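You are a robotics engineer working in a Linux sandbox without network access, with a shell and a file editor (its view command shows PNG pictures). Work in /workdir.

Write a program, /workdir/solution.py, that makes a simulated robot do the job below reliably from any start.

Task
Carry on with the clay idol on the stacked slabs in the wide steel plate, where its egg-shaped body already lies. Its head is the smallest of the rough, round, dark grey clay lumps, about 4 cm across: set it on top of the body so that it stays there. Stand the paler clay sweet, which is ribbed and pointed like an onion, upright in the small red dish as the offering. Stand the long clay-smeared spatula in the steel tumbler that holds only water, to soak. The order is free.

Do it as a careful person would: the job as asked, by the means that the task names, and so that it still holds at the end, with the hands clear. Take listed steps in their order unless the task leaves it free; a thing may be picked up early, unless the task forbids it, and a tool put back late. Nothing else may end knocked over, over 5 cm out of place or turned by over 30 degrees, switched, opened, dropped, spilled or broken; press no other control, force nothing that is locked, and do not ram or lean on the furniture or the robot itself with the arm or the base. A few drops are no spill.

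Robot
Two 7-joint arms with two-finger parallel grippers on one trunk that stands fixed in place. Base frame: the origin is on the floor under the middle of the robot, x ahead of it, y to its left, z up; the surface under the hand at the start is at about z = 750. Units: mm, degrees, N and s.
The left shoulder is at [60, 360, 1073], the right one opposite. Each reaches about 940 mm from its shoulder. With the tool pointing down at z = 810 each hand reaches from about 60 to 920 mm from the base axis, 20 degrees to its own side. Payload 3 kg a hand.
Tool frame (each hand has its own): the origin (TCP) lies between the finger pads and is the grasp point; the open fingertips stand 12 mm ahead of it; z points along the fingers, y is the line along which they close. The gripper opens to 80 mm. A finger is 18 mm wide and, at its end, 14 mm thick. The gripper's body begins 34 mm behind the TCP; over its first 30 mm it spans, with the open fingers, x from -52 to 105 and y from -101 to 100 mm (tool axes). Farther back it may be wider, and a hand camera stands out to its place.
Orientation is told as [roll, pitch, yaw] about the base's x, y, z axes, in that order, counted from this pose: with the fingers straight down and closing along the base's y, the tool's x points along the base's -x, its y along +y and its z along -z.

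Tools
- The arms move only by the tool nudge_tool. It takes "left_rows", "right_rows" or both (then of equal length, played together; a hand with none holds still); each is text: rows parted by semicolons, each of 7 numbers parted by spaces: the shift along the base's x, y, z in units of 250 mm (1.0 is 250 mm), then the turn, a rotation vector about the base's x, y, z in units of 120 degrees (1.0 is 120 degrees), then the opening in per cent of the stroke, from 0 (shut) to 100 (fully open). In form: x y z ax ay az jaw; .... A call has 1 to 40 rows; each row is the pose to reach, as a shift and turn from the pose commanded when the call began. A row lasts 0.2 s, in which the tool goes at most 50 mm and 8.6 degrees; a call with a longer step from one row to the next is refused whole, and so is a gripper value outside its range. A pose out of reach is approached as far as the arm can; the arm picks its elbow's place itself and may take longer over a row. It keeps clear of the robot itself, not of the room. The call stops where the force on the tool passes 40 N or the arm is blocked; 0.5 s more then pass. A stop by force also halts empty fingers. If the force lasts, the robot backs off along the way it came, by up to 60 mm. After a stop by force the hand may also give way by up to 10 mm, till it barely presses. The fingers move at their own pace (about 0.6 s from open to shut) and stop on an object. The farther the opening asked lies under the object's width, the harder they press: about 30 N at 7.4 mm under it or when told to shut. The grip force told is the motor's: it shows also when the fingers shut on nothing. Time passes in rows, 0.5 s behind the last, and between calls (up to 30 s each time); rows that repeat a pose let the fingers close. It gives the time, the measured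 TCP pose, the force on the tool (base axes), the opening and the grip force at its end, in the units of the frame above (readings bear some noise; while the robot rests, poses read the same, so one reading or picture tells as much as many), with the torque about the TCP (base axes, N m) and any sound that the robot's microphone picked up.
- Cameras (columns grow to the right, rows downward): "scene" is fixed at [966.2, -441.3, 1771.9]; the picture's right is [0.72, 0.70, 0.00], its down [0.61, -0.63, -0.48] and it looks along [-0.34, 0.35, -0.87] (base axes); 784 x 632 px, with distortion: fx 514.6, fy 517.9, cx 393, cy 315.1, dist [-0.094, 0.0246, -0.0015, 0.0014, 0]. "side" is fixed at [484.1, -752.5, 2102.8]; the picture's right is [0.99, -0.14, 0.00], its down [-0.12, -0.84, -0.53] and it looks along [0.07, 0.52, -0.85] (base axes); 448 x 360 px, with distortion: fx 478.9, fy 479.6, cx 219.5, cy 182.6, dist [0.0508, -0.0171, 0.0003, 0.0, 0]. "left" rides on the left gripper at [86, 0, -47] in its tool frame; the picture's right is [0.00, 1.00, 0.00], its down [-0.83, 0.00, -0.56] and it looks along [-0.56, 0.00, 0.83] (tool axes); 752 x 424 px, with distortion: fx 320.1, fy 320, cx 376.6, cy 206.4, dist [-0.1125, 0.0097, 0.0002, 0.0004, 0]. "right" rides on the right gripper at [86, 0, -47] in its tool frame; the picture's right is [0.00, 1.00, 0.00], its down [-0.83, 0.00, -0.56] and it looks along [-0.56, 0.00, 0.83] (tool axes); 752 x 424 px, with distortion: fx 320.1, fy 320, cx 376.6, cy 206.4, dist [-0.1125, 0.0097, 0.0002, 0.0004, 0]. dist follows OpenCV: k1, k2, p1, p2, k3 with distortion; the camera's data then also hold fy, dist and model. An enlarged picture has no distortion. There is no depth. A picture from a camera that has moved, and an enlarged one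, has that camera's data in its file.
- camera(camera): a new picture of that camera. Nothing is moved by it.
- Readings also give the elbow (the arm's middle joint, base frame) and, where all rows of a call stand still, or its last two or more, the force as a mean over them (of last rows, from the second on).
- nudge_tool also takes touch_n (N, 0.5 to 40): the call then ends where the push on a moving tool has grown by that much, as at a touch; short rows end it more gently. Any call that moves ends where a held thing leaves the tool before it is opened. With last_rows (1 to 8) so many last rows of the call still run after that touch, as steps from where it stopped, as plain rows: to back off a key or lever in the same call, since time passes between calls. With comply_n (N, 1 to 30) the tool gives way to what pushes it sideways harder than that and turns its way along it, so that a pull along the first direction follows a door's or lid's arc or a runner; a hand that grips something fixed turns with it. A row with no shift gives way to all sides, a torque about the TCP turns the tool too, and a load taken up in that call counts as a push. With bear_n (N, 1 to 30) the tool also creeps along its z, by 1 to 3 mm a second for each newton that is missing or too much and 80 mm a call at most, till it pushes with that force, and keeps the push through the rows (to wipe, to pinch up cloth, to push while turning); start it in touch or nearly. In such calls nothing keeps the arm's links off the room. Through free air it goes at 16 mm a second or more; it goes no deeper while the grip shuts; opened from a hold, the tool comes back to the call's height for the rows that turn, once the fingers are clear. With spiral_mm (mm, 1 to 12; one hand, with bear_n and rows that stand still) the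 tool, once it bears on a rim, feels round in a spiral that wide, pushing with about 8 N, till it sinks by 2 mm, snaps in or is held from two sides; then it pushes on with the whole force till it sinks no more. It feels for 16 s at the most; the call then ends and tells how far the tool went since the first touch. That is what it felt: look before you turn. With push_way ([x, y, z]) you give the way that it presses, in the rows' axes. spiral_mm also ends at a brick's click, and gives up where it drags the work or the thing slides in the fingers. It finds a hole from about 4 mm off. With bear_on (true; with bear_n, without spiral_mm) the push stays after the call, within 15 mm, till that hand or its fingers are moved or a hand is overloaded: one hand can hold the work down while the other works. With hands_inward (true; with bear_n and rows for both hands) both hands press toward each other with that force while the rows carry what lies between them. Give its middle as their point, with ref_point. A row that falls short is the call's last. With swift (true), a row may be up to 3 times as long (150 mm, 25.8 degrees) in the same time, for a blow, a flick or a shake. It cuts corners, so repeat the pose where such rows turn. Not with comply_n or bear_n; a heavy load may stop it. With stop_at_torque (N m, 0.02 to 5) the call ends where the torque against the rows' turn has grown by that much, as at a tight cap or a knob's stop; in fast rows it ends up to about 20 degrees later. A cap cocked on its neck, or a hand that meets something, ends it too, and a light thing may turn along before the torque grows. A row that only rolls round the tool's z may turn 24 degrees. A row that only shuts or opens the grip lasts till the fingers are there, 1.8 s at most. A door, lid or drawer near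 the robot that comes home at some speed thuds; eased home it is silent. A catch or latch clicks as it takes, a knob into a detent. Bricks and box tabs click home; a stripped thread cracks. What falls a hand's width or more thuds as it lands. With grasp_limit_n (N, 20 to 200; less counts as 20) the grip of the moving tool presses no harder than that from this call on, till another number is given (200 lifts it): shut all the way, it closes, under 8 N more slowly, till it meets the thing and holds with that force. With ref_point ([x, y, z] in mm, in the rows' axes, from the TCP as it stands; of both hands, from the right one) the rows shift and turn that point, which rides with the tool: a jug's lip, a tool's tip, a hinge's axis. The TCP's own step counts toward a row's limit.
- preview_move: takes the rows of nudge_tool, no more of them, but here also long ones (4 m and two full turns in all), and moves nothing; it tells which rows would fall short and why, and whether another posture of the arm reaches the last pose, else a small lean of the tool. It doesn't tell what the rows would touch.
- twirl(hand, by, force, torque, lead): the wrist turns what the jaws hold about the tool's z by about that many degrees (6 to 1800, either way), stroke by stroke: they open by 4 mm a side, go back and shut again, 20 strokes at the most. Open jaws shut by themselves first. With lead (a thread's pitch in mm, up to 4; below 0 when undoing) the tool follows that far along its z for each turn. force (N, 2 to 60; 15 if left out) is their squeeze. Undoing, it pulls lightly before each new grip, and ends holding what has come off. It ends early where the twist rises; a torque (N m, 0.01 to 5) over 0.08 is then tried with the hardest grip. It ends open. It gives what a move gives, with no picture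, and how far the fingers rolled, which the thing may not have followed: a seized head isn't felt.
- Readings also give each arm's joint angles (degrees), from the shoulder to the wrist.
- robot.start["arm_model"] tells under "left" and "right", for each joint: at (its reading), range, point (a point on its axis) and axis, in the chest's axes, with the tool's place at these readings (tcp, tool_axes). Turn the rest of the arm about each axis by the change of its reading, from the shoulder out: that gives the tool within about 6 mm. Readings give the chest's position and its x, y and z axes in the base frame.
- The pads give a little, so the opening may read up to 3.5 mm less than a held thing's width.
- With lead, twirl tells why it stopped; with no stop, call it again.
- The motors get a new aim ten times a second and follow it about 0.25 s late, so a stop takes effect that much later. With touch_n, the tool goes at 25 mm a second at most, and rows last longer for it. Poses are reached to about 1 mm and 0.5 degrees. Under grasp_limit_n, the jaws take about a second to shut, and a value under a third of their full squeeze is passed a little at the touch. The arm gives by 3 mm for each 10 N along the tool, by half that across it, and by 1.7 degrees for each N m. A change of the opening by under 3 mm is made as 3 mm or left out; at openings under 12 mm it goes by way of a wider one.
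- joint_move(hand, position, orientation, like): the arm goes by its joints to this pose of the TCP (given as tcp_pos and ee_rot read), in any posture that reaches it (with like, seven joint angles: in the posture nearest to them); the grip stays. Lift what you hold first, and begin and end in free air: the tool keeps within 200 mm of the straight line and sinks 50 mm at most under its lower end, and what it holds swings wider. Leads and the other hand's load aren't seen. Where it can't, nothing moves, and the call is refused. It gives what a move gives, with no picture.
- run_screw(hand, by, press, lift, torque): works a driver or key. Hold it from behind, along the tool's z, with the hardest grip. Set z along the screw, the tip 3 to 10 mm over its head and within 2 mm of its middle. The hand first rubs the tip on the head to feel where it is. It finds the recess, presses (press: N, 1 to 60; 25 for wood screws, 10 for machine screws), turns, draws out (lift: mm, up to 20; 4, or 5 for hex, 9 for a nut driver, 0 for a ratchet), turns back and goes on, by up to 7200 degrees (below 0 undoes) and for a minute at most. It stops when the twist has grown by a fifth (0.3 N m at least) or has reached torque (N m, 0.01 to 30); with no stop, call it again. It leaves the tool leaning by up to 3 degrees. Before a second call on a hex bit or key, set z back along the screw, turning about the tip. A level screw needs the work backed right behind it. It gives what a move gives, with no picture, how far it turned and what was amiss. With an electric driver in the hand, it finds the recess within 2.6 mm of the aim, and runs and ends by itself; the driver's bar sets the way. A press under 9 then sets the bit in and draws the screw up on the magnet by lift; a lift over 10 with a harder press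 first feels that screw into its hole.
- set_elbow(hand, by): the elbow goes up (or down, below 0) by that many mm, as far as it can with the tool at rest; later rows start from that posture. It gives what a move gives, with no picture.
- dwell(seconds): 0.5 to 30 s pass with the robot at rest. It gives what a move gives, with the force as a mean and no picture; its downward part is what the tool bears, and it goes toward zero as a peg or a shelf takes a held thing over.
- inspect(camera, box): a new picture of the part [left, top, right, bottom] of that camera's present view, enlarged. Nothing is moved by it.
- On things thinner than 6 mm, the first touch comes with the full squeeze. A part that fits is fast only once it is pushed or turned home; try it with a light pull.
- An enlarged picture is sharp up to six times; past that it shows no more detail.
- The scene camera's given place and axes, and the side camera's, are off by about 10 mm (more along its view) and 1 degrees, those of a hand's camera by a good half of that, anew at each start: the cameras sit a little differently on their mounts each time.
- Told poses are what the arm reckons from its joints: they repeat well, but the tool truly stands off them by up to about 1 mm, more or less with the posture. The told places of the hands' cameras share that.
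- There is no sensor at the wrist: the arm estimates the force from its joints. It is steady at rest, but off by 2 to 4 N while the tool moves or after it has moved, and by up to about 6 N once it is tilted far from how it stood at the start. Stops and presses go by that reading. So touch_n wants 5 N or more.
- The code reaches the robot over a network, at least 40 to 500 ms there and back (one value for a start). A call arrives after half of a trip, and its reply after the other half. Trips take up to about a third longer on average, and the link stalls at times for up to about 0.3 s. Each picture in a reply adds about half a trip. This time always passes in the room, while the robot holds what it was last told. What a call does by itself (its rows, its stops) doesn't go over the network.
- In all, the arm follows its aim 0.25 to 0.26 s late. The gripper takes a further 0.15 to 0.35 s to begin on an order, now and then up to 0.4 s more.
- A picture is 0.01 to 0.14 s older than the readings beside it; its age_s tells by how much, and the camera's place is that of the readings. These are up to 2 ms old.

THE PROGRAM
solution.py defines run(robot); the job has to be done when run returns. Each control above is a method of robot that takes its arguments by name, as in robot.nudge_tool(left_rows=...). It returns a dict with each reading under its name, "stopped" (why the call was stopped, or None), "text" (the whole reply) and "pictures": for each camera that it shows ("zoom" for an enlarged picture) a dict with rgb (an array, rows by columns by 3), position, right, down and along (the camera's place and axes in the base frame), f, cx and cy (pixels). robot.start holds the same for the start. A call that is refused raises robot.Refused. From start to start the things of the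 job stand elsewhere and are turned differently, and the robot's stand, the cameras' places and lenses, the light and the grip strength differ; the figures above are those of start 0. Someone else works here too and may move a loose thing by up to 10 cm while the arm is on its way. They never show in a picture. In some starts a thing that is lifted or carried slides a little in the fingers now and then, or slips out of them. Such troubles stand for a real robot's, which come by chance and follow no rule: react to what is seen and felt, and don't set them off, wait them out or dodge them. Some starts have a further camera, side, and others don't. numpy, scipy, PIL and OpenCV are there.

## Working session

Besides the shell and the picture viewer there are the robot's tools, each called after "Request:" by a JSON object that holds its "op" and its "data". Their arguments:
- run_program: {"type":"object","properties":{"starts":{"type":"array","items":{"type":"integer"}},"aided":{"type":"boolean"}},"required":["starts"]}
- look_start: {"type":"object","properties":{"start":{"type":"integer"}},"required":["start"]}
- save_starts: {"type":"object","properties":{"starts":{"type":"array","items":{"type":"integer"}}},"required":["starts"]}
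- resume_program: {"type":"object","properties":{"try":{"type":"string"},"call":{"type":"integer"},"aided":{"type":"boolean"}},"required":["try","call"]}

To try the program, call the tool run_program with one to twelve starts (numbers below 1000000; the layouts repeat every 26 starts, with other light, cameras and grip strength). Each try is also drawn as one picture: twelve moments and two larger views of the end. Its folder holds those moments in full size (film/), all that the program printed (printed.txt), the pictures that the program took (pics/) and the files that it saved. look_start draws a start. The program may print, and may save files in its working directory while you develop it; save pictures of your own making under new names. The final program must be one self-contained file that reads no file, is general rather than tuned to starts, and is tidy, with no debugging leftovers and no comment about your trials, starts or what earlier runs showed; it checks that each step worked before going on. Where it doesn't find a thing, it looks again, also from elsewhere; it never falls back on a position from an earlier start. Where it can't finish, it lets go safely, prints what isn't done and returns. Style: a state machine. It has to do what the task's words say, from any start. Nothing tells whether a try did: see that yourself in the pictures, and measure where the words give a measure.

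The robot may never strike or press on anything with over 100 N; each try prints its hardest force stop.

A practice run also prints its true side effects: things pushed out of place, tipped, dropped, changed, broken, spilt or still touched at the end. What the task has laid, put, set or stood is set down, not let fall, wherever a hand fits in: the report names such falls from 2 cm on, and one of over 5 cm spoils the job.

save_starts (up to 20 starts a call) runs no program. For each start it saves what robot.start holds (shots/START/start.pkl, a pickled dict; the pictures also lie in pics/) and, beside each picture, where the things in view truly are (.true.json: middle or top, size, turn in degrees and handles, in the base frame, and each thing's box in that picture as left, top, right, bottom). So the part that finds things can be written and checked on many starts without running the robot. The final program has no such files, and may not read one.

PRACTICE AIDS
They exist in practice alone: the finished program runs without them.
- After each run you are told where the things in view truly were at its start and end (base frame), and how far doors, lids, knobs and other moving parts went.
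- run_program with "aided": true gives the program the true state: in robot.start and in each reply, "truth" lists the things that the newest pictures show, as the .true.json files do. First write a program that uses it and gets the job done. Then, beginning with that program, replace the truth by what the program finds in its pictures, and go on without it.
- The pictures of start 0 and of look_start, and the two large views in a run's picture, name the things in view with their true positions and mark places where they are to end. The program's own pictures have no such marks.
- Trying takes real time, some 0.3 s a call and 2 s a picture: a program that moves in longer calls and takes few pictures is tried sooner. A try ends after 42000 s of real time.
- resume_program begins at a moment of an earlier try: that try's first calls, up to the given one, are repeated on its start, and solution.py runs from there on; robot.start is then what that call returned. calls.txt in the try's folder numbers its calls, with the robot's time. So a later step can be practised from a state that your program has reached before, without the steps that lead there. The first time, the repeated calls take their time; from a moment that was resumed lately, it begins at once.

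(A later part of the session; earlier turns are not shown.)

View /workdir/runs/023_start139/film.png

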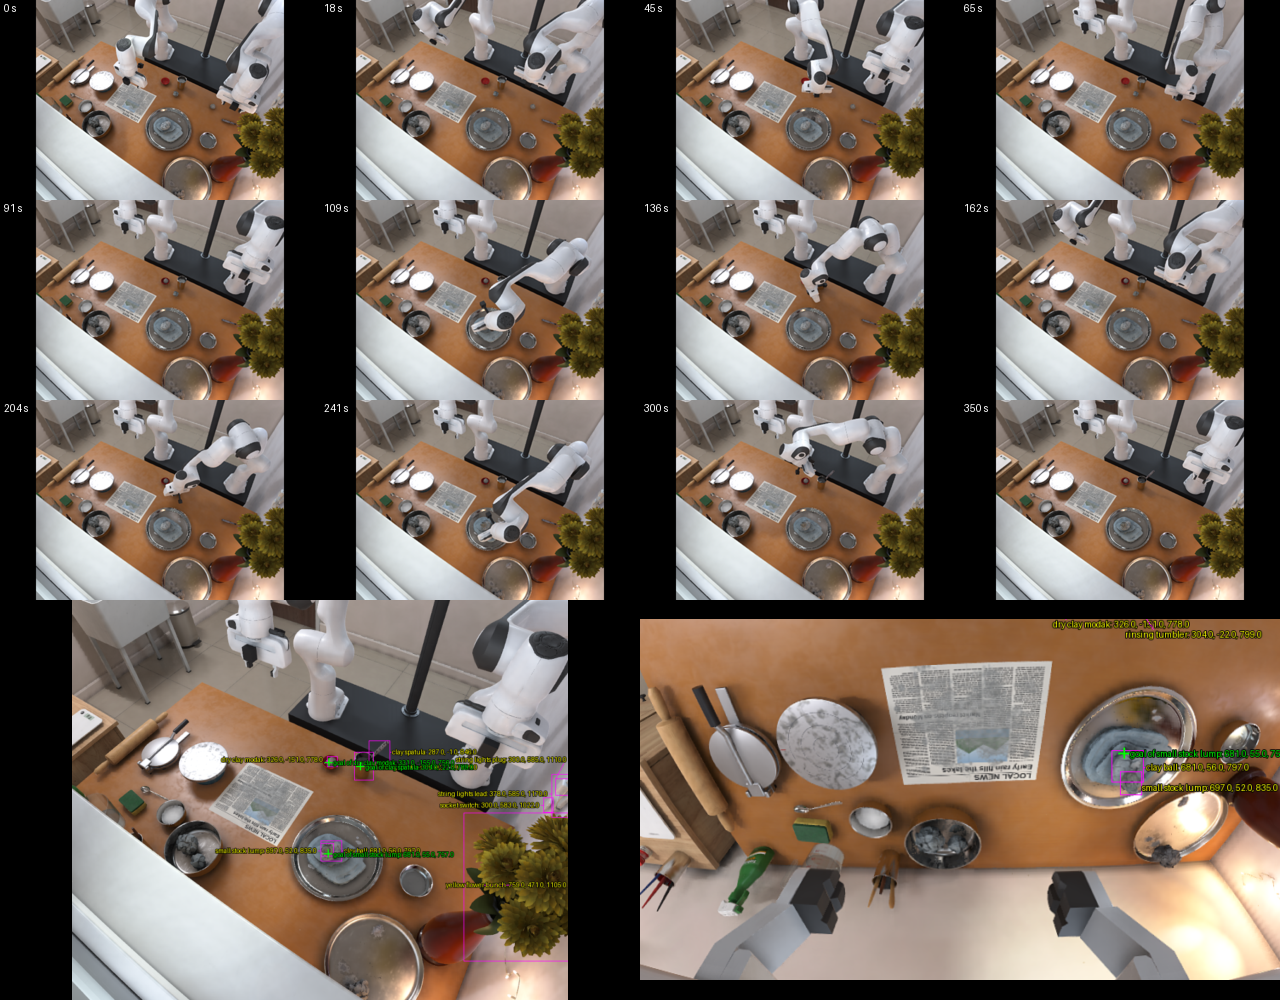

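```bash
cd /workdir && ls runs/023_start139 runs/023_start139/pics | head -120; cat runs/023_start139/printed.txt; cut -c1-220 runs/023_start139/calls.txt | sed -n 1,230p | grep -n "" | sed -n 30,120p
```

```text
runs/023_start139:
calls.txt
film
film.png
pics
printed.txt
solution.py

runs/023_start139/pics:
000_left.json
000_left.png
000_right.json
000_right.png
000_scene.json
000_scene.png
000_side.json
000_side.png
003_left.json
003_left.png
006_left.json
006_left.png
009_right.json
009_right.png
012_right.json
012_right.png
014_right.json
014_right.png
016_left.json
016_left.png
019_right.json
019_right.png
021_left.json
021_left.png
024_left.json
024_left.png
028_left.json
028_left.png
029_zoom.json
029_zoom.png
033_right.json
033_right.png
034_zoom.json
034_zoom.png
040_left.json
040_left.png
042_left.json
042_left.png
051_left.json
051_left.png
054_left.json
054_left.png
068_right.json
068_right.png
069_zoom.json
069_zoom.png
075_left.json
075_left.png
077_left.json
077_left.png
079_left.json
079_left.png
082_left.json
082_left.png
086_left.json
086_left.png
087_zoom.json
087_zoom.png
089_left.json
089_left.png
090_zoom.json
090_zoom.png
092_left.json
092_left.png
093_zoom.json
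093_zoom.png
096_left.json
096_left.png
097_zoom.json
097_zoom.png
100_left.json
100_left.png
103_left.json
103_left.png
122_right.json
122_right.png
124_left.json
124_left.png
127_right.json
127_right.png
129_left.json
129_left.png
131_left.json
131_left.png
135_right.json
135_right.png
137_right.json
137_right.png
138_zoom.json
138_zoom.png
144_left.json
144_left.png
147_left.json
147_left.png
167_left.json
167_left.png
168_zoom.json
168_zoom.png
181_left.json
181_left.png
182_zoom.json
182_zoom.png
184_left.json
184_left.png
185_zoom.json
185_zoom.png
187_left.json
187_left.png
188_zoom.json
188_zoom.png
190_left.json
setback in grasp: the fingers did not get the head
30:30 48.6 s joint_move
31:31 51.7 s joint_move
32:32 51.9 s camera
33:33 55.6 s nudge_tool
34:34 55.8 s camera
35:35 58.5 s nudge_tool
36:36 60.5 s nudge_tool
37:37 61.8 s nudge_tool
38:38 63.1 s nudge_tool
39:39 64.8 s nudge_tool
40:40 68.3 s joint_move
41:41 68.5 s camera
42:42 72.0 s nudge_tool
43:43 72.2 s camera
44:44 74.7 s nudge_tool
45:45 76.8 s nudge_tool
46:46 78.2 s nudge_tool
47:47 79.3 s nudge_tool
48:48 81.1 s nudge_tool
49:49 82.6 s nudge_tool
50:50 85.3 s dwell
51:51 88.1 s joint_move
52:52 90.6 s joint_move
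53:53 93.5 s joint_move
54:54 93.7 s camera
55:55 94.0 s inspect
56:56 98.2 s joint_move
57:57 101.9 s joint_move
58:58 103.4 s nudge_tool
59:59 103.6 s camera
60:60 105.4 s nudge_tool
61:61 105.6 s camera
62:62 107.4 s nudge_tool
63:63 107.6 s camera
64:64 109.4 s nudge_tool
65:65 109.6 s camera
66:66 113.8 s joint_move
67:67 115.3 s nudge_tool
68:68 115.5 s camera
69:69 115.8 s inspect
70:70 117.6 s nudge_tool
71:71 117.8 s camera
72:72 118.1 s inspect
73:73 119.9 s nudge_tool
74:74 120.1 s camera
75:75 120.4 s inspect
76:76 122.2 s nudge_tool
77:77 122.4 s camera
78:78 122.7 s inspect
79:79 126.1 s nudge_tool
80:80 128.6 s joint_move
81:81 129.0 s camera
82:82 133.3 s nudge_tool
83:83 133.5 s camera
84:84 136.0 s nudge_tool
85:85 137.3 s nudge_tool
86:86 138.6 s nudge_tool
87:87 139.7 s nudge_tool
88:88 140.8 s nudge_tool
89:89 142.2 s nudge_tool
90:90 143.6 s nudge_tool
91:91 144.7 s nudge_tool
92:92 146.0 s nudge_tool
93:93 147.5 s nudge_tool
94:94 148.6 s nudge_tool
95:95 150.5 s nudge_tool
96:96 153.2 s dwell
97:97 155.7 s joint_move
98:98 157.1 s joint_move
99:99 157.3 s camera
100:100 158.9 s joint_move
101:101 159.1 s camera
102:102 161.6 s joint_move
103:103 161.8 s camera
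104:104 164.0 s joint_move
105:105 164.2 s camera
106:106 166.1 s joint_move
107:107 166.3 s camera
108:108 172.1 s joint_move
109:109 174.9 s joint_move
110:110 175.1 s camera
111:111 178.2 s joint_move
112:112 178.4 s camera
113:113 178.8 s inspect
114:114 182.4 s nudge_tool
115:115 184.8 s joint_move
116:116 186.9 s joint_move
117:117 189.0 s joint_move
118:118 189.2 s camera
119:119 193.3 s nudge_tool
120:120 193.5 s camera
```

```bash
cd /workdir && ls runs/023_start139/pics | grep png | tr '\n' ' '; echo; sed -n 120,222p runs/023_start139/calls.txt | tr '\n' ';'; echo; grep -n "class \|^def " solution.py | sed -n 20,140p
```

```text
000_left.png 000_right.png 000_scene.png 000_side.png 003_left.png 006_left.png 009_right.png 012_right.png 014_right.png 016_left.png 019_right.png 021_left.png 024_left.png 028_left.png 029_zoom.png 033_right.png 034_zoom.png 040_left.png 042_left.png 051_left.png 054_left.png 068_right.png 069_zoom.png 075_left.png 077_left.png 079_left.png 082_left.png 086_left.png 087_zoom.png 089_left.png 090_zoom.png 092_left.png 093_zoom.png 096_left.png 097_zoom.png 100_left.png 103_left.png 122_right.png 124_left.png 127_right.png 129_left.png 131_left.png 135_right.png 137_right.png 138_zoom.png 144_left.png 147_left.png 167_left.png 168_zoom.png 181_left.png 182_zoom.png 184_left.png 185_zoom.png 187_left.png 188_zoom.png 190_left.png 191_zoom.png 196_left.png 198_left.png 201_left.png 208_left.png 213_left.png 217_left.png 231_right.png 233_right.png 235_right.png 237_right.png 240_right.png 241_zoom.png 246_left.png 247_zoom.png 249_left.png 250_zoom.png 252_left.png 253_zoom.png 255_left.png 256_zoom.png 
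120 193.5 s camera;121 196.2 s nudge_tool;122 198.1 s nudge_tool;123 199.4 s nudge_tool;124 200.4 s nudge_tool;125 201.8 s nudge_tool;126 203.1 s nudge_tool;127 204.2 s nudge_tool;128 205.6 s nudge_tool;129 206.6 s nudge_tool;130 207.9 s nudge_tool;131 209.0 s nudge_tool;132 210.3 s nudge_tool;133 211.6 s nudge_tool;134 213.3 s nudge_tool;135 216.6 s joint_move;136 218.3 s joint_move;137 220.8 s nudge_tool;138 221.0 s camera;139 221.3 s inspect;140 223.7 s nudge_tool;141 226.2 s nudge_tool;142 227.9 s nudge_tool;143 229.0 s nudge_tool;144 230.4 s nudge_tool;145 231.7 s nudge_tool;146 233.6 s nudge_tool;147 236.3 s dwell;148 239.8 s joint_move;149 241.3 s nudge_tool;150 241.5 s camera;151 241.8 s inspect;152 243.7 s nudge_tool;153 243.9 s camera;154 244.2 s inspect;155 246.0 s nudge_tool;156 246.2 s camera;157 246.5 s inspect;158 248.3 s nudge_tool;159 248.5 s camera;160 248.8 s inspect;161 252.8 s nudge_tool;162 255.1 s joint_move;163 257.3 s joint_move;164 257.5 s camera;165 262.0 s nudge_tool;166 262.2 s camera;167 264.9 s nudge_tool;168 266.4 s nudge_tool;169 266.6 s camera;170 268.0 s nudge_tool;171 269.3 s nudge_tool;172 271.0 s nudge_tool;173 273.2 s joint_move;174 275.2 s joint_move;175 275.3 s camera;176 279.3 s joint_move;177 281.8 s joint_move;178 283.8 s joint_move;179 284.0 s camera;180 286.1 s nudge_tool;181 290.5 s nudge_tool;182 293.6 s nudge_tool;183 293.8 s camera;184 295.5 s nudge_tool;185 296.8 s nudge_tool;186 298.6 s nudge_tool;187 300.4 s nudge_tool;188 303.1 s dwell;189 306.4 s joint_move;190 308.7 s joint_move;191 310.9 s joint_move;192 313.3 s joint_move;193 316.2 s joint_move;194 317.7 s nudge_tool;195 317.9 s camera;196 319.7 s nudge_tool;197 319.9 s camera;198 321.7 s nudge_tool;199 321.9 s camera;200 323.7 s nudge_tool;201 323.9 s camera;202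 326.7 s joint_move;203 328.3 s joint_move;204 328.4 s camera;205 328.9 s inspect;206 332.0 s joint_move;207 335.8 s joint_move;208 337.2 s nudge_tool;209 337.4 s camera;210 337.7 s inspect;211 339.5 s nudge_tool;212 339.7 s camera;213 340.0 s inspect;214 341.8 s nudge_tool;215 342.0 s camera;216 342.3 s inspect;217 344.1 s nudge_tool;218 344.3 s camera;219 344.6 s inspect;220 347.4 s joint_move;221 349.5 s joint_move;
172:class Chain:
259:class Room:
297:class Way(NamedTuple):
303:def alike(way, other):
308:class Setting(NamedTuple):
318:class Hand:
632:class Rig:
656:class Grid:
681:def blur(image, sigma):
685:def log_colours(rgb):
689:def table_colour(rgb):
696:class View:
768:def passes(eye, rays, balls):
775:def mean_of(values, missing, axis=None):
781:def climb(score, start, steps):
788:def search(scores, lattice):
796:def correlation(seen, marks, floor):
804:def find_mount(views):
836:def lathe(*profile):
841:def rod(*stations):
847:def mirrored(*points):
852:class Shape(NamedTuple):
888:def middle_of(name, pose):
892:def resting(name, pose, floor=TABLE):
897:def outline_match(view, shape, pose):
920:def match(views, shape, pose):
924:def fit(views, shape, pose, turns=False):
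940:def from_above(views, layer, grid, z, missing):
946:def stencil(shape, yaw, cell):
960:def scan(views, shape, grid, count, allowed):
979:def ribs(view, centre):
1001:def rim_shine(view, place):
1013:def boundary(profile, places, rising):
1021:def find_bounds(views):
1033:def find_vase(views, grid):
1049:def find_clutter(views, grid):
1060:def find_plate(views, grid):
1076:def find_change(before, now, grid, allowed):
1086:def relief(views, grid, highest=TABLE + 116):
1101:def raised_area(views, point):
1107:def leaning_handle(views, place):
1117:class Summit(NamedTuple):
1126:def find_summit(views, grid, allowed=True):
1142:def find_again(view, summit):
1154:def smears(view, places, axes):
1162:def find_slide(before, now, grip):
1192:def viewing(point, distance, slants=(0,), leans=(20, 32, 8)):
1206:class Scene:
1482:def hovering(pose, lean):
1490:class Errand:
1612:class HeadErrand(Errand):
1698:class SweetErrand(Errand):
1797:class SpatulaErrand(Errand):
1868:class Plan(NamedTuple):
1875:class Job:
2113:def run(robot):
```

```bash
cd /workdir && cat my/parts/p5*.py
```

```text
# --------------------------------------------------------------------------- the three errands

def hovering(pose, lean):
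    """Poses that lead down to a pose with that lean, which the camera sees from the first two."""
    near = pose.backed(40)
    high = near.backed(20)
    height = SWING_FLOOR + 30 + max(lean, -2 * lean) / 3
    return [high.at_height(max(height, high.place[2] + 20)), near, pose]


class Errand:
    """Bringing one thing to its place. A grip is the thing's pose in the tool frame."""

    name = ""
    duty = ""
    needs = ""                           # what else has to be found for it
    target = ""                          # what it is set on or into
    opening = 56.0
    least_width = 0.0                    # the jaws stand at least this far apart on the thing
    force = 25
    carried_blind = False                # the camera does not see the target on the way down

    def __init__(self, scene):
        self.scene, self.room = scene, scene.room

    @property
    def pose(self):
        return self.scene.poses[self.name]

    def prepare(self):
        """Measure what the survey does not tell about the thing's place."""

    def find_place(self):
        """Look once more for the target near where it was. Tells whether it is there."""
        place = self.scene.poses[self.target].place
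        return any(self.scene.take_best(self.target, [self.scene.look_down_on(place, 270, aside)[1]], place)
                   for aside in (90, -90))

    def seems_done(self):
        return False

    def seek(self):
        """Look for the thing, which has left the fingers, where the survey cannot see it."""

    def follow(self, view):
        return self.scene.follow(view, self.name)

    def purposes(self):
        """What the hand may come down for, the best first."""
        return "deliver", "relay", "push"

    def ways(self, purpose):
        return self.pushes() if purpose == "push" else self.grasps()

    def around_it(self, purpose):
        """What the way down to the thing is planned with."""
        return Setting(0 if purpose == "push" else self.opening, ignore=(self.name,))

    def pushes(self):
        """Ways to shove it with shut fingers from a corner, where they do not fit, into the open."""
        balls, middle, ways = SHAPES[self.name].balls, middle_of(self.name, self.pose), []
        centres, radii = self.pose.apply(balls[:, :3]), balls[:, 3]
        levels = [TABLE + 5, PLATE_RIM + 2][:1 + ((centres[:, 2] + radii).max() > PLATE_RIM + 10)]
        for course in YAWS:
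            ahead = heading(course)
            path = centres + np.arange(0, 91, 10)[:, None, None] * ahead
            room = np.minimum(self.room.gaps(path, radii, (self.name,)),
                              path[..., 0] - radii - self.room.edge).min(axis=1)
            if room[0] < -14 or room.min() < room[0] - 2 or room[-1] < max(room[0] + 15, 20):
                continue
            behind = ((middle - centres) @ ahead + radii).max() + 20
            clutter = self.room.clutter_gaps(path[-1], radii).min()
            cost = 6 * ramp(room[-1], 100, 20) + 3 * ramp(clutter, 30, -10)
            for tips, side, lean in product(levels, (180, 90, -90), (0, 20, 40, -18)):
                axes = attitude(course + side, lean)
                place = middle - behind * ahead - 10 * axes[:, 2]
                start = Pose(at(place, tips + fingertip_drop(axes)), axes)
                ways.append(Way(cost + abs(lean) / 20 + (tips > PLATE_RIM),
                                [*hovering(start, lean), start.shifted((behind + 55) * ahead)]))
        return ways

    def midway(self, purpose):
        """The middle of the way that the thing has to go."""
        goal = self.scene.plate if self.needs == "plate" else self.scene.poses[self.target].place
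        return (self.pose.place + goal) / 2 if purpose == "deliver" else self.pose.place

    def load(self, grip):
        balls = SHAPES[self.name].balls
        return np.c_[grip.apply(balls[:, :3]), balls[:, 3] - 3]

    def close(self, hand):
        hand.glide(opening=0, grasp_limit_n=self.force, rest=1)

    def is_held(self, hand):
        return hand.width > self.least_width and hand.squeeze > 2

    def let_go(self, hand):
        hand.glide(opening=hand.width + 6, rest=1)
        hand.load = NO_LOAD
        hand.glide(opening=self.opening)

    def lower(self, hand, pose, early):
        """Go down to a pose till something is felt; that must not be more than `early` before it."""
        hand.glide(pose, pace=2, touch_n=5)
        if not self.is_held(hand):
            raise Setback(f"the {self.name} has slipped out")
        if np.linalg.norm(hand.pose.place - pose.place) > early:
            raise Setback(f"the {self.name} met something on its way down")

    def leanings(self, tool):
        """How the hand may be turned about its closing axis to lay the thing down."""
        return [tool]

    def resting_places(self, grip, tool):
        """Ways to lay the thing down on a free part of the table that both hands can reach."""
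        spots = np.mgrid[330:520:30, -330:340:30].reshape(2, -1).T.astype(float)
        spots = np.c_[spots, np.full(len(spots), TABLE + 10)]
        spots = spots[spots[:, 0] > self.room.edge + 90]
        room = np.minimum(self.room.gaps(spots, 0, (self.name,)), self.room.clutter_gaps(spots, 0))
        costs = 6 * ramp(room, 140, 40) + np.hypot(spots[:, 0] - 420, spots[:, 1]) / 150
        ways = []
        for k in np.argsort(costs)[:10]:
            for turned in self.leanings(tool):
                for yaw in range(-180, 180, 30):
                    thing = turned.yawed(yaw) @ grip
                    thing = resting(self.name, thing.shifted(at(spots[k] - middle_of(self.name, thing), 0)))
                    end = (thing @ grip.inverse()).shifted(UP)
                    if thing.apply(SHAPES[self.name].balls[:, :3])[:, 0].min() > self.room.edge + 40:
                        ways.append(Way(costs[k], [end.shifted(up * UP) for up in (115, 15, 0)]))
        return ways


class HeadErrand(Errand):
    name, duty = "head", "the head is not on the idol's body"
    needs, target = "plate", "idol"
    least_width = 27.0
    lump = None                          # its top as measured after it has fallen into the plate

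    def prepare(self):
        if self.scene.body is None:
            self.scene.find_body()

    def find_place(self):
        self.prepare()
        return True

    def in_plate(self):
        return apart(self.pose.place, self.scene.plate) < PLATE_RADIUS

    def seek(self):
        self.lump = self.scene.find_in_plate()
        if self.lump is not None:
            self.scene.note("head", Pose(self.lump.top - HEAD_TOP * UP))

    def follow(self, view):
        if not self.in_plate():
            return super().follow(view)
        likeness, shift = find_again(view, self.lump)
        self.scene.note("head", Pose(self.lump.top + shift - HEAD_TOP * UP))
        return likeness > 0.3

    def around_it(self, purpose):
        return super().around_it(purpose)._replace(target=("plate",) if self.in_plate() else ())

    def grasps(self):
        """From any side; in the plate so that both fingers come down beside the slabs and the body."""
        inward = unit(at(self.scene.body.top - self.pose.place, 0)) * self.in_plate()
        middle, ways = self.pose.apply((21 if self.in_plate() else 18.5) * UP), []
        for lean, yaw in product((0, 10, -10, 20, -18, 30, 36, 42), YAWS):
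            axes = attitude(yaw, lean)
            ways.append(Way(max(lean, -2 * lean) / 12 + 8 * abs(axes[:, 1] @ inward),
                            hovering(Pose(middle, axes), lean)))
        return ways

    def close(self, hand):
        """The clay is soft, so the jaws close in small steps till they just press on it."""
        for opening in np.arange(45, self.least_width, -3.1):
            hand.glide(opening=opening, grasp_limit_n=20)
            if hand.squeeze > 4.8:
                hand.glide(rest=1)
                if hand.squeeze > 4.8:
                    return

    def is_held(self, hand):
        return hand.width > self.least_width and hand.squeeze > 0.8

    def deliveries(self, grip, tool):
        body, ways = self.scene.body, []
        for yaw in YAWS:
            turned = tool.yawed(yaw)
            end = turned.shifted(body.top - (turned @ grip).place)
            low = end.shifted(14 * UP).backed(18)
            ways.append(Way(2 * abs(turned.axes[:, 1] @ body.lengthwise),
                            [low.shifted(45 * UP), low, end.shifted(10 * UP), end]))
        return ways

    def set_down(self, hand, way, grip):
        _, low, over, end = way.poses
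        hand.creep(low)
        view = hand.look()
        likeness, shift = find_again(hand.zoom(view, self.scene.body.top, 40), self.scene.body)
        if likeness < 0.3:
            self.scene.body = None
            raise Setback("the body is not where it was")
        hand.creep(over.shifted(shift))
        self.lower(hand, end.shifted(shift - 5 * UP), early=13)
        hand.glide(hand.pose.shifted(-3 * UP), pace=2, rest=3)
        hand.glide(hand.pose.shifted(2 * UP), pace=2)
        self.let_go(hand)
        self.scene.note("head", Pose(self.scene.body.top + shift))
        hand.move(hand.pose.shifted(20 * UP).backed(40), pace=10)

    def is_done(self):
        self.prepare()
        top = self.scene.body.top
        return raised_area(self.scene.stereo(top, 270, zoom=55)[1], top + 20 * UP) > 200


class SweetErrand(Errand):
    name, duty = "sweet", "the sweet does not stand in the red dish"
    needs = target = "dish"
    least_width = 28.0
    BELLY_AHEAD = 10.0                   # of the TCP, when upright: the fingertips just reach past it

    @property
    def opening(self):
        return 74.0 if self.leans_in_dish() else 56.0

    def in_dish(self):
        poses = self.scene.poses
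        return (poses.keys() >= {"sweet", "dish"}
                and apart(self.pose.apply(SWEET_BELLY * UP), poses["dish"].place) < 22)

    def seems_done(self):
        return self.in_dish() and tilt(self.pose.axes[:, 2]) < 15

    def leans_in_dish(self):
        return self.in_dish() and tilt(self.pose.axes[:, 2]) < 60

    def purposes(self):
        return ("straighten",) if self.leans_in_dish() else super().purposes()

    def grasps(self):
        """Upright, it is taken by its belly from any side; fallen, so that it can be turned up.

        Where it leans in the dish, the jaws come down around it in the plane of its lean.
        """
        axis = self.pose.axes[:, 2]
        belly, ahead = self.pose.apply(SWEET_BELLY * UP), 0
        if self.leans_in_dish():
            choices = [(lean / 10, bearing(axis) + yaw, lean) for lean in (0, 10, 20) for yaw in (-90, 90)]
            belly, tips = at(self.scene.poses["dish"].place, DISH_RIM + 14), DISH_RIM + 3
        elif tilt(axis) < 15:
            choices = [(abs(lean) / 8, yaw, lean) for lean in (0, 10, -10, 20, 30, 38) for yaw in YAWS]
            tips, ahead = TABLE + 6, self.BELLY_AHEAD
        else:
            choices = [((45 - lean if yaw == 0 else lean + 25) / 8 + abs(askew) / 4,
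                        bearing(axis) + yaw + askew, lean)
                       for lean in range(-25, 46, 5) for yaw in (0, 180) for askew in (0, 22, -22)]
            tips = max(belly[2] - 9, DISH_RIM + 1.5 if self.in_dish() else 0)
        ways = []
        for cost, yaw, lean in choices:
            axes = attitude(yaw, lean)
            rise = max(tips + fingertip_drop(axes) - belly[2], ahead)
            place = belly + rise * (UP - axes[:, 2]) / (1 + abs(axes[2, 2]))
            ways.append(Way(cost, hovering(Pose(place, axes), lean)))
        return ways

    def straighten(self, hand):
        """The closing jaws push its point back to the middle of the dish."""
        for opening in (*range(66, 33, -4), 45, 60):
            hand.glide(opening=opening, grasp_limit_n=20)

    def leanings(self, tool):
        return [tool @ Pose(np.zeros(3), turn([0, 1, 0], angle)) for angle in range(-75, 76, 5)]

    def resting_places(self, grip, tool):
        ways = super().resting_places(grip, tool)
        tilts = [tilt((way.poses[-1] @ grip).axes[:, 2]) for way in ways]
        limit = max(tilt((tool @ grip).axes[:, 2]) - 30, 1)
        return [Way(way.cost + angle / 3, way.poses) for way, angle in zip(ways, tilts) if angle < limit]

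    def deliveries(self, grip, tool):
        """The fingers do not fit into the dish: they stop just over its rim."""
        dish, ways = self.scene.poses["dish"], []
        for leaned in self.leanings(tool):
            angle = tilt((leaned @ grip).axes[:, 2])
            for yaw in YAWS if angle < 4 else ():
                turned = leaned.yawed(yaw)
                end = turned.shifted(dish.place - (turned @ grip).place)
                end = end.at_height(max(end.place[2] + DISH_FLOOR - TABLE,
                                        DISH_RIM + 1 + fingertip_drop(end.axes)))
                over = end.shifted(12 * UP)
                near = over.backed(35)
                ways.append(Way(0, [near.at_height(SWING_FLOOR + 38), near, over, end]))
        return ways

    def set_down(self, hand, way, grip):
        planned = self.scene.poses["dish"].place
        for pose in way.poses[1:3]:
            self.scene.keep_track(hand.look(), "dish")
            shift = self.scene.poses["dish"].place - planned
            end = way.poses[-1].shifted(shift)
            if not hand.can_glide([pose.shifted(shift), end], Setting(target=("dish",))):
                raise Setback("the way to the dish is not free")
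            hand.creep(pose.shifted(shift))
        self.lower(hand, end, early=8)
        self.let_go(hand)
        self.scene.note("sweet", Pose(at(planned + shift, DISH_FLOOR)))
        hand.move(hand.pose.backed(40), pace=10)

    def is_done(self):
        self.scene.forget("sweet")
        self.scene.examine(self.scene.poses["dish"].place, {"sweet"})
        return self.seems_done()


class SpatulaErrand(Errand):
    name, duty = "spatula", "the spatula does not stand in the tumbler"
    needs = target = "tumbler"
    opening, least_width, force = 36.0, 6.0, 45
    carried_blind = True
    first_sight = None                   # how it looked in the hand when it was taken

    def grasps(self):
        """By the handle, best with the fingers leaning toward the blade."""
        ridge = self.pose.apply(np.linspace((0, 0, 14), (108, 0, 24), 28))
        ways = []
        for along in (55, 42, 70, 85, 97):
            for flip, sign in ((180, 1), (0, -1)):
                for lean in (-18, -10, 0, 10, 20, 28, 35):
                    axes = attitude(bearing(self.pose.axes[:, 0]) + flip, lean)
                    grasp = Pose(self.pose.apply([along, 0, 0]), axes)
                    grasp = grasp.at_height(TABLE + max(7.5 + along / 10, 2.5 + fingertip_drop(axes)))
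                    x, _, z = grasp.inverse().apply(ridge).T
                    if not ((x > PALM[0] - 2) & (z < PALM[2] + 1)).any():
                        ways.append(Way((35 - sign * lean) / 12 + abs(along - 55) / 15,
                                        [grasp.shifted(125 * UP), grasp.shifted(40 * UP), grasp]))
        return ways

    def close(self, hand):
        super().close(hand)
        self.first_sight = hand.look()

    def deliveries(self, grip, tool):
        """Blade first, leaning a little, straight down the middle of the tumbler to its floor.

        That takes a grip with the fingers leaning toward the blade and the camera on its side.
        """
        tumbler, ways = self.scene.poses["tumbler"].place, []
        suits = grip.axes[0, 0] > 0 and grip.axes[2, 0] > np.sin(np.radians(15))
        for cost, pitch in ((0, 81), (0.3, 75), (0.5, 88)) if suits else ():
            for yaw in YAWS:
                axes = turn(UP, yaw) @ turn([0, 1, 0], pitch)
                blade = Pose(at(tumbler - axes @ SPATULA_BLADE, 0), axes)
                end = resting("spatula", blade, TUMBLER_FLOOR + 1) @ grip.inverse()
                ways.append(Way(cost, [end.shifted(115 * UP), end]))
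        return ways

    def set_down(self, hand, way, grip):
        """The camera sees into the tumbler only from a little above its rim, with the blade inside."""
        tumbler = self.scene.poses["tumbler"].place
        likeness, slid = find_slide(self.first_sight, hand.look(), grip)
        if likeness < 0.45:
            raise Setback("the spatula has shifted in the fingers")
        over, end = (pose @ grip @ slid.inverse() for pose in way.poses)
        if not hand.can_glide([over, end], Setting(target=("tumbler",))):
            raise Setback("the way into the tumbler is not free")
        short = max(TUMBLER_RIM + 18 - end.apply(LENS)[2], 0)
        hand.creep(over)
        hand.creep(end.shifted((short + 22) * UP))
        self.lower(hand, end.shifted(short * UP), early=18)
        if rim_shine(hand.look(), tumbler) < 0.24:
            raise Setback("the tumbler is not around the blade")
        if short > 1:
            self.lower(hand, end, early=18)
        self.let_go(hand)
        hand.move(hand.pose.backed(60), pace=10)
        self.room.put("spatula", [(*tumbler[:2], 85, TUMBLER_RIM + 95)])
        hand.withdraw(70)

    def is_done(self):
        tumbler = self.scene.poses["tumbler"].place
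        return leaning_handle(self.scene.stereo(tumbler, 400)[1], tumbler) > 0.55
```

```bash
cd /workdir && python - <<'E'
from PIL import Image, ImageDraw
d='runs/023_start139/pics/'
names=['087_zoom','090_zoom','093_zoom','097_zoom','103_left','147_left','167_left','168_zoom','182_zoom','185_zoom','188_zoom','191_zoom','247_zoom','250_zoom','253_zoom','256_zoom']
W,H=420,300
S=Image.new('RGB',(W*4,H*4))
for i,n in enumerate(names):
    im=Image.open(d+n+'.png').convert('RGB'); im.thumbnail((W,H)) if max(im.size)>W else None
    S.paste(im,((i%4)*W,(i//4)*H)); ImageDraw.Draw(S).text(((i%4)*W+4,(i//4)*H+4),n,fill='yellow')
S.save('my/s139.png')
E
cat my/parts/p6*.py
```

```text
# --------------------------------------------------------------------------- the state machine

class Plan(NamedTuple):
    errand: Errand
    hand: Hand
    grasp: Way
    purpose: str                         # a relay only lays the thing where it can be taken better


class Job:
    """Each state is a method that gives the next state; a setback leads to `recover`."""

    TRIES = 10                           # for each errand
    SETBACKS = 24                        # in all

    def __init__(self, robot):
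        self.rig = Rig(robot)
        self.scene = Scene(self.rig)
        self.errands = [kind(self.scene) for kind in (SweetErrand, HeadErrand, SpatulaErrand)]
        self.done = []
        self.count = Counter()
        self.plan = None
        self.failed = []                 # plans that met with a setback
        self.grip = self.grasped_at = None

    def run(self):
        state = self.calibrate
        while state:
            try:
                state = state()
            except (Setback, self.rig.robot.Refused) as setback:
                print(f"setback in {state.__name__}: {setback}")
                self.count["setbacks"] += 1
                if self.count["setbacks"] < self.SETBACKS:
                    state = self.recover
                else:
                    state = self.give_up if self.count["setbacks"] == self.SETBACKS else self.finish

    def open_errands(self):
        return [errand for errand in self.errands
                if errand not in self.done and self.count[errand.name] < self.TRIES]

    # finding and planning

    def calibrate(self):
        for hand in self.rig.hands:
            if hand.mount is None:
                self.scene.calibrate(hand)
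        return self.survey

    def survey(self):
        wanted = {name for errand in self.open_errands() for name in (errand.name, errand.needs)}
        self.scene.survey(wanted)
        return self.seek

    def seek(self):
        """A thing that has left the fingers and is not on the table may lie at or near its place."""
        known = self.scene.known()
        for errand in self.open_errands():
            if self.count[errand.name] and errand.name not in known and errand.needs in known:
                if errand.is_done():
                    self.done.append(errand)
                else:
                    errand.seek()
        return self.choose

    def find_target(self):
        """With the thing in the hand, look for its place once more."""
        return self.deliver if self.plan.errand.find_place() else self.lay_down

    def choose(self):
        """Take up the first errand that can be done now; the spatula, which stands tall, comes last."""
        self.done += [errand for errand in self.open_errands() if errand.seems_done()]
        if not self.open_errands():
            return self.review
        for errand in self.open_errands():
            if self.scene.known() >= {errand.name, errand.needs}:
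                errand.prepare()
                for purpose in errand.purposes():
                    self.plan = self.find_plan(errand, purpose)
                    if self.plan:
                        return self.approach
        self.count["searches"] += 1
        return self.survey if self.count["searches"] < 3 else self.review

    def find_plan(self, errand, purpose):
        """A hand and a grasp from which that hand also gets the thing to its place."""
        failed = [plan for plan in self.failed if plan.errand is errand and plan.purpose == purpose]
        grasps = [Way(way.cost + 2 * sum(alike(way, plan.grasp) for plan in failed), way.poses)
                  for way in errand.ways(purpose)]
        hands = self.rig.nearest_first(errand.midway(purpose))
        for hand in sorted(hands, key=lambda hand: sum(plan.hand is hand for plan in failed) // 2):
            tried = []
            for grasp, _ in hand.rank(grasps, errand.around_it(purpose)._replace(beside=PARKED)):
                tool = grasp.poses[-1]
                kind = np.r_[tool.axes[2], (tool.place - errand.pose.place) @ tool.axes / 100]
                if all(np.abs(kind - other).max() > 0.02 for other in tried):
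                    if self.can_follow_up(errand, hand, tool, purpose):
                        return Plan(errand, hand, grasp, purpose)
                    tried.append(kind)
                if len(tried) >= 10:
                    break
        return None

    def can_follow_up(self, errand, hand, tool, purpose):
        grip = tool.inverse() @ errand.pose
        setting = Setting(errand.least_width + 12, errand.load(grip), PARKED, (errand.name,), spare=3.0)
        if purpose == "deliver":
            return hand.can_do(errand.deliveries(grip, tool), setting._replace(target=(errand.target,)))
        return purpose != "relay" or hand.can_do(errand.resting_places(grip, tool), setting)

    # an errand

    def approach(self):
        """Go down around the thing, checking on the way that nothing has been moved."""
        errand, hand, grasp, purpose = self.plan
        setting = errand.around_it(purpose)
        planned = errand.pose
        hand.glide(opening=setting.opening)
        hand.go([grasp], setting)
        for stage in (1, 2):
            view = hand.look()
            self.scene.watch_neighbours(view, errand.name)
            if not errand.follow(view):
                raise Setback(f"the {errand.name} is not where it was")
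            poses = [errand.pose @ planned.inverse() @ pose for pose in grasp.poses[stage:]]
            if not hand.can_glide(poses, setting):
                raise Setback(f"the way to the {errand.name} is not free")
            hand.creep(poses[0])
        self.count[errand.name] += 1
        return {"straighten": self.straighten, "push": self.push}.get(purpose, self.grasp)

    def push(self):
        hand, way = self.plan.hand, self.plan.grasp
        hand.creep(hand.pose.shifted(way.poses[-1].place - way.poses[-2].place))
        hand.withdraw(40)
        self.plan = None
        return self.survey

    def straighten(self):
        errand, hand = self.plan[:2]
        errand.straighten(hand)
        hand.withdraw(40)
        return self.verify

    def grasp(self):
        errand, hand = self.plan[:2]
        errand.close(hand)
        if not errand.is_held(hand):
            raise Setback(f"the fingers did not get the {errand.name}")
        self.grip = hand.pose.inverse() @ errand.pose
        self.grip.place[1] -= (self.grip.apply(SHAPES[errand.name].balls[0, :3]))[1]
        self.grasped_at = hand.pose
        hand.load = errand.load(self.grip)
        self.scene.forget(errand.name)
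        self.count["mishaps in hand"] = 0
        hand.move(hand.pose.shifted(12 * UP), pace=6)
        hand.withdraw(30)
        if self.plan.purpose == "relay":
            return self.lay_down
        return self.find_target if errand.carried_blind else self.deliver

    def deliver(self):
        errand, hand = self.plan[:2]
        way = hand.go(errand.deliveries(self.grip, self.grasped_at), Setting(target=(errand.target,)))
        if not errand.is_held(hand):
            raise Setback(f"the {errand.name} has slipped out")
        errand.set_down(hand, way, self.grip)
        hand.withdraw(0)
        return self.verify

    def lay_down(self):
        errand, hand = self.plan[:2]
        way = hand.go(errand.resting_places(self.grip, self.grasped_at))
        hand.creep(way.poses[1])
        errand.lower(hand, way.poses[2], early=16)
        errand.let_go(hand)
        self.scene.note(errand.name, hand.pose @ self.grip)
        hand.withdraw(40)
        self.plan = None
        return self.survey

    def verify(self):
        errand, self.plan = self.plan.errand, None
        self.rig.call("dwell", seconds=2)
        if not errand.is_done():
            raise Setback(errand.duty)
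        self.done.append(errand)
        return self.choose

    # trouble and the end

    def recover(self):
        """Get the hands into free air. A thing still held is tried twice more, then laid down."""
        for hand in self.rig.hands:
            hand.pose = hand.measured()
        if self.plan:
            errand, hand = self.plan[:2]
            if not any(plan is self.plan for plan in self.failed):
                self.failed.append(self.plan)
            if len(hand.load) and errand.is_held(hand):
                self.count["mishaps in hand"] += 1
                hand.withdraw(0)
                again = self.count["mishaps in hand"] < 3 and self.plan.purpose == "deliver"
                return self.find_target if again else self.lay_down
            hand.load = NO_LOAD
            hand.glide(opening=errand.opening)
            hand.withdraw(30)
            self.plan = None
        self.rig.call("dwell", seconds=2)
        return self.calibrate

    def review(self):
        """What was done earlier has to hold still."""
        self.count["reviews"] += 1
        for errand in self.done[:-1] if self.count["reviews"] < 3 else ():
            if not errand.is_done():
                self.done.remove(errand)
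                raise Setback(errand.duty)
        return self.finish

    def give_up(self):
        """Lay what is still held on a free spot."""
        if self.plan and len(self.plan.hand.load):
            self.plan.hand.pose = self.plan.hand.measured()
            self.plan.hand.withdraw(0)
            self.lay_down()
        return self.finish

    def finish(self):
        """Leave the hands empty and clear, and tell what is not done."""
        for hand in self.rig.hands:
            try:
                hand.pose = hand.measured()
                if len(hand.load):
                    hand.glide(hand.pose.at_height(TABLE + 14), pace=5, touch_n=5)
                    self.plan.errand.let_go(hand)
                hand.withdraw(0)
                hand.park()
            except (Setback, self.rig.robot.Refused) as setback:
                print(f"setback in finish: {setback}")
        for errand in self.errands:
            if errand not in self.done:
                print(f"not done: {errand.duty}")
        return None


def run(robot):
    Job(robot).run()
```

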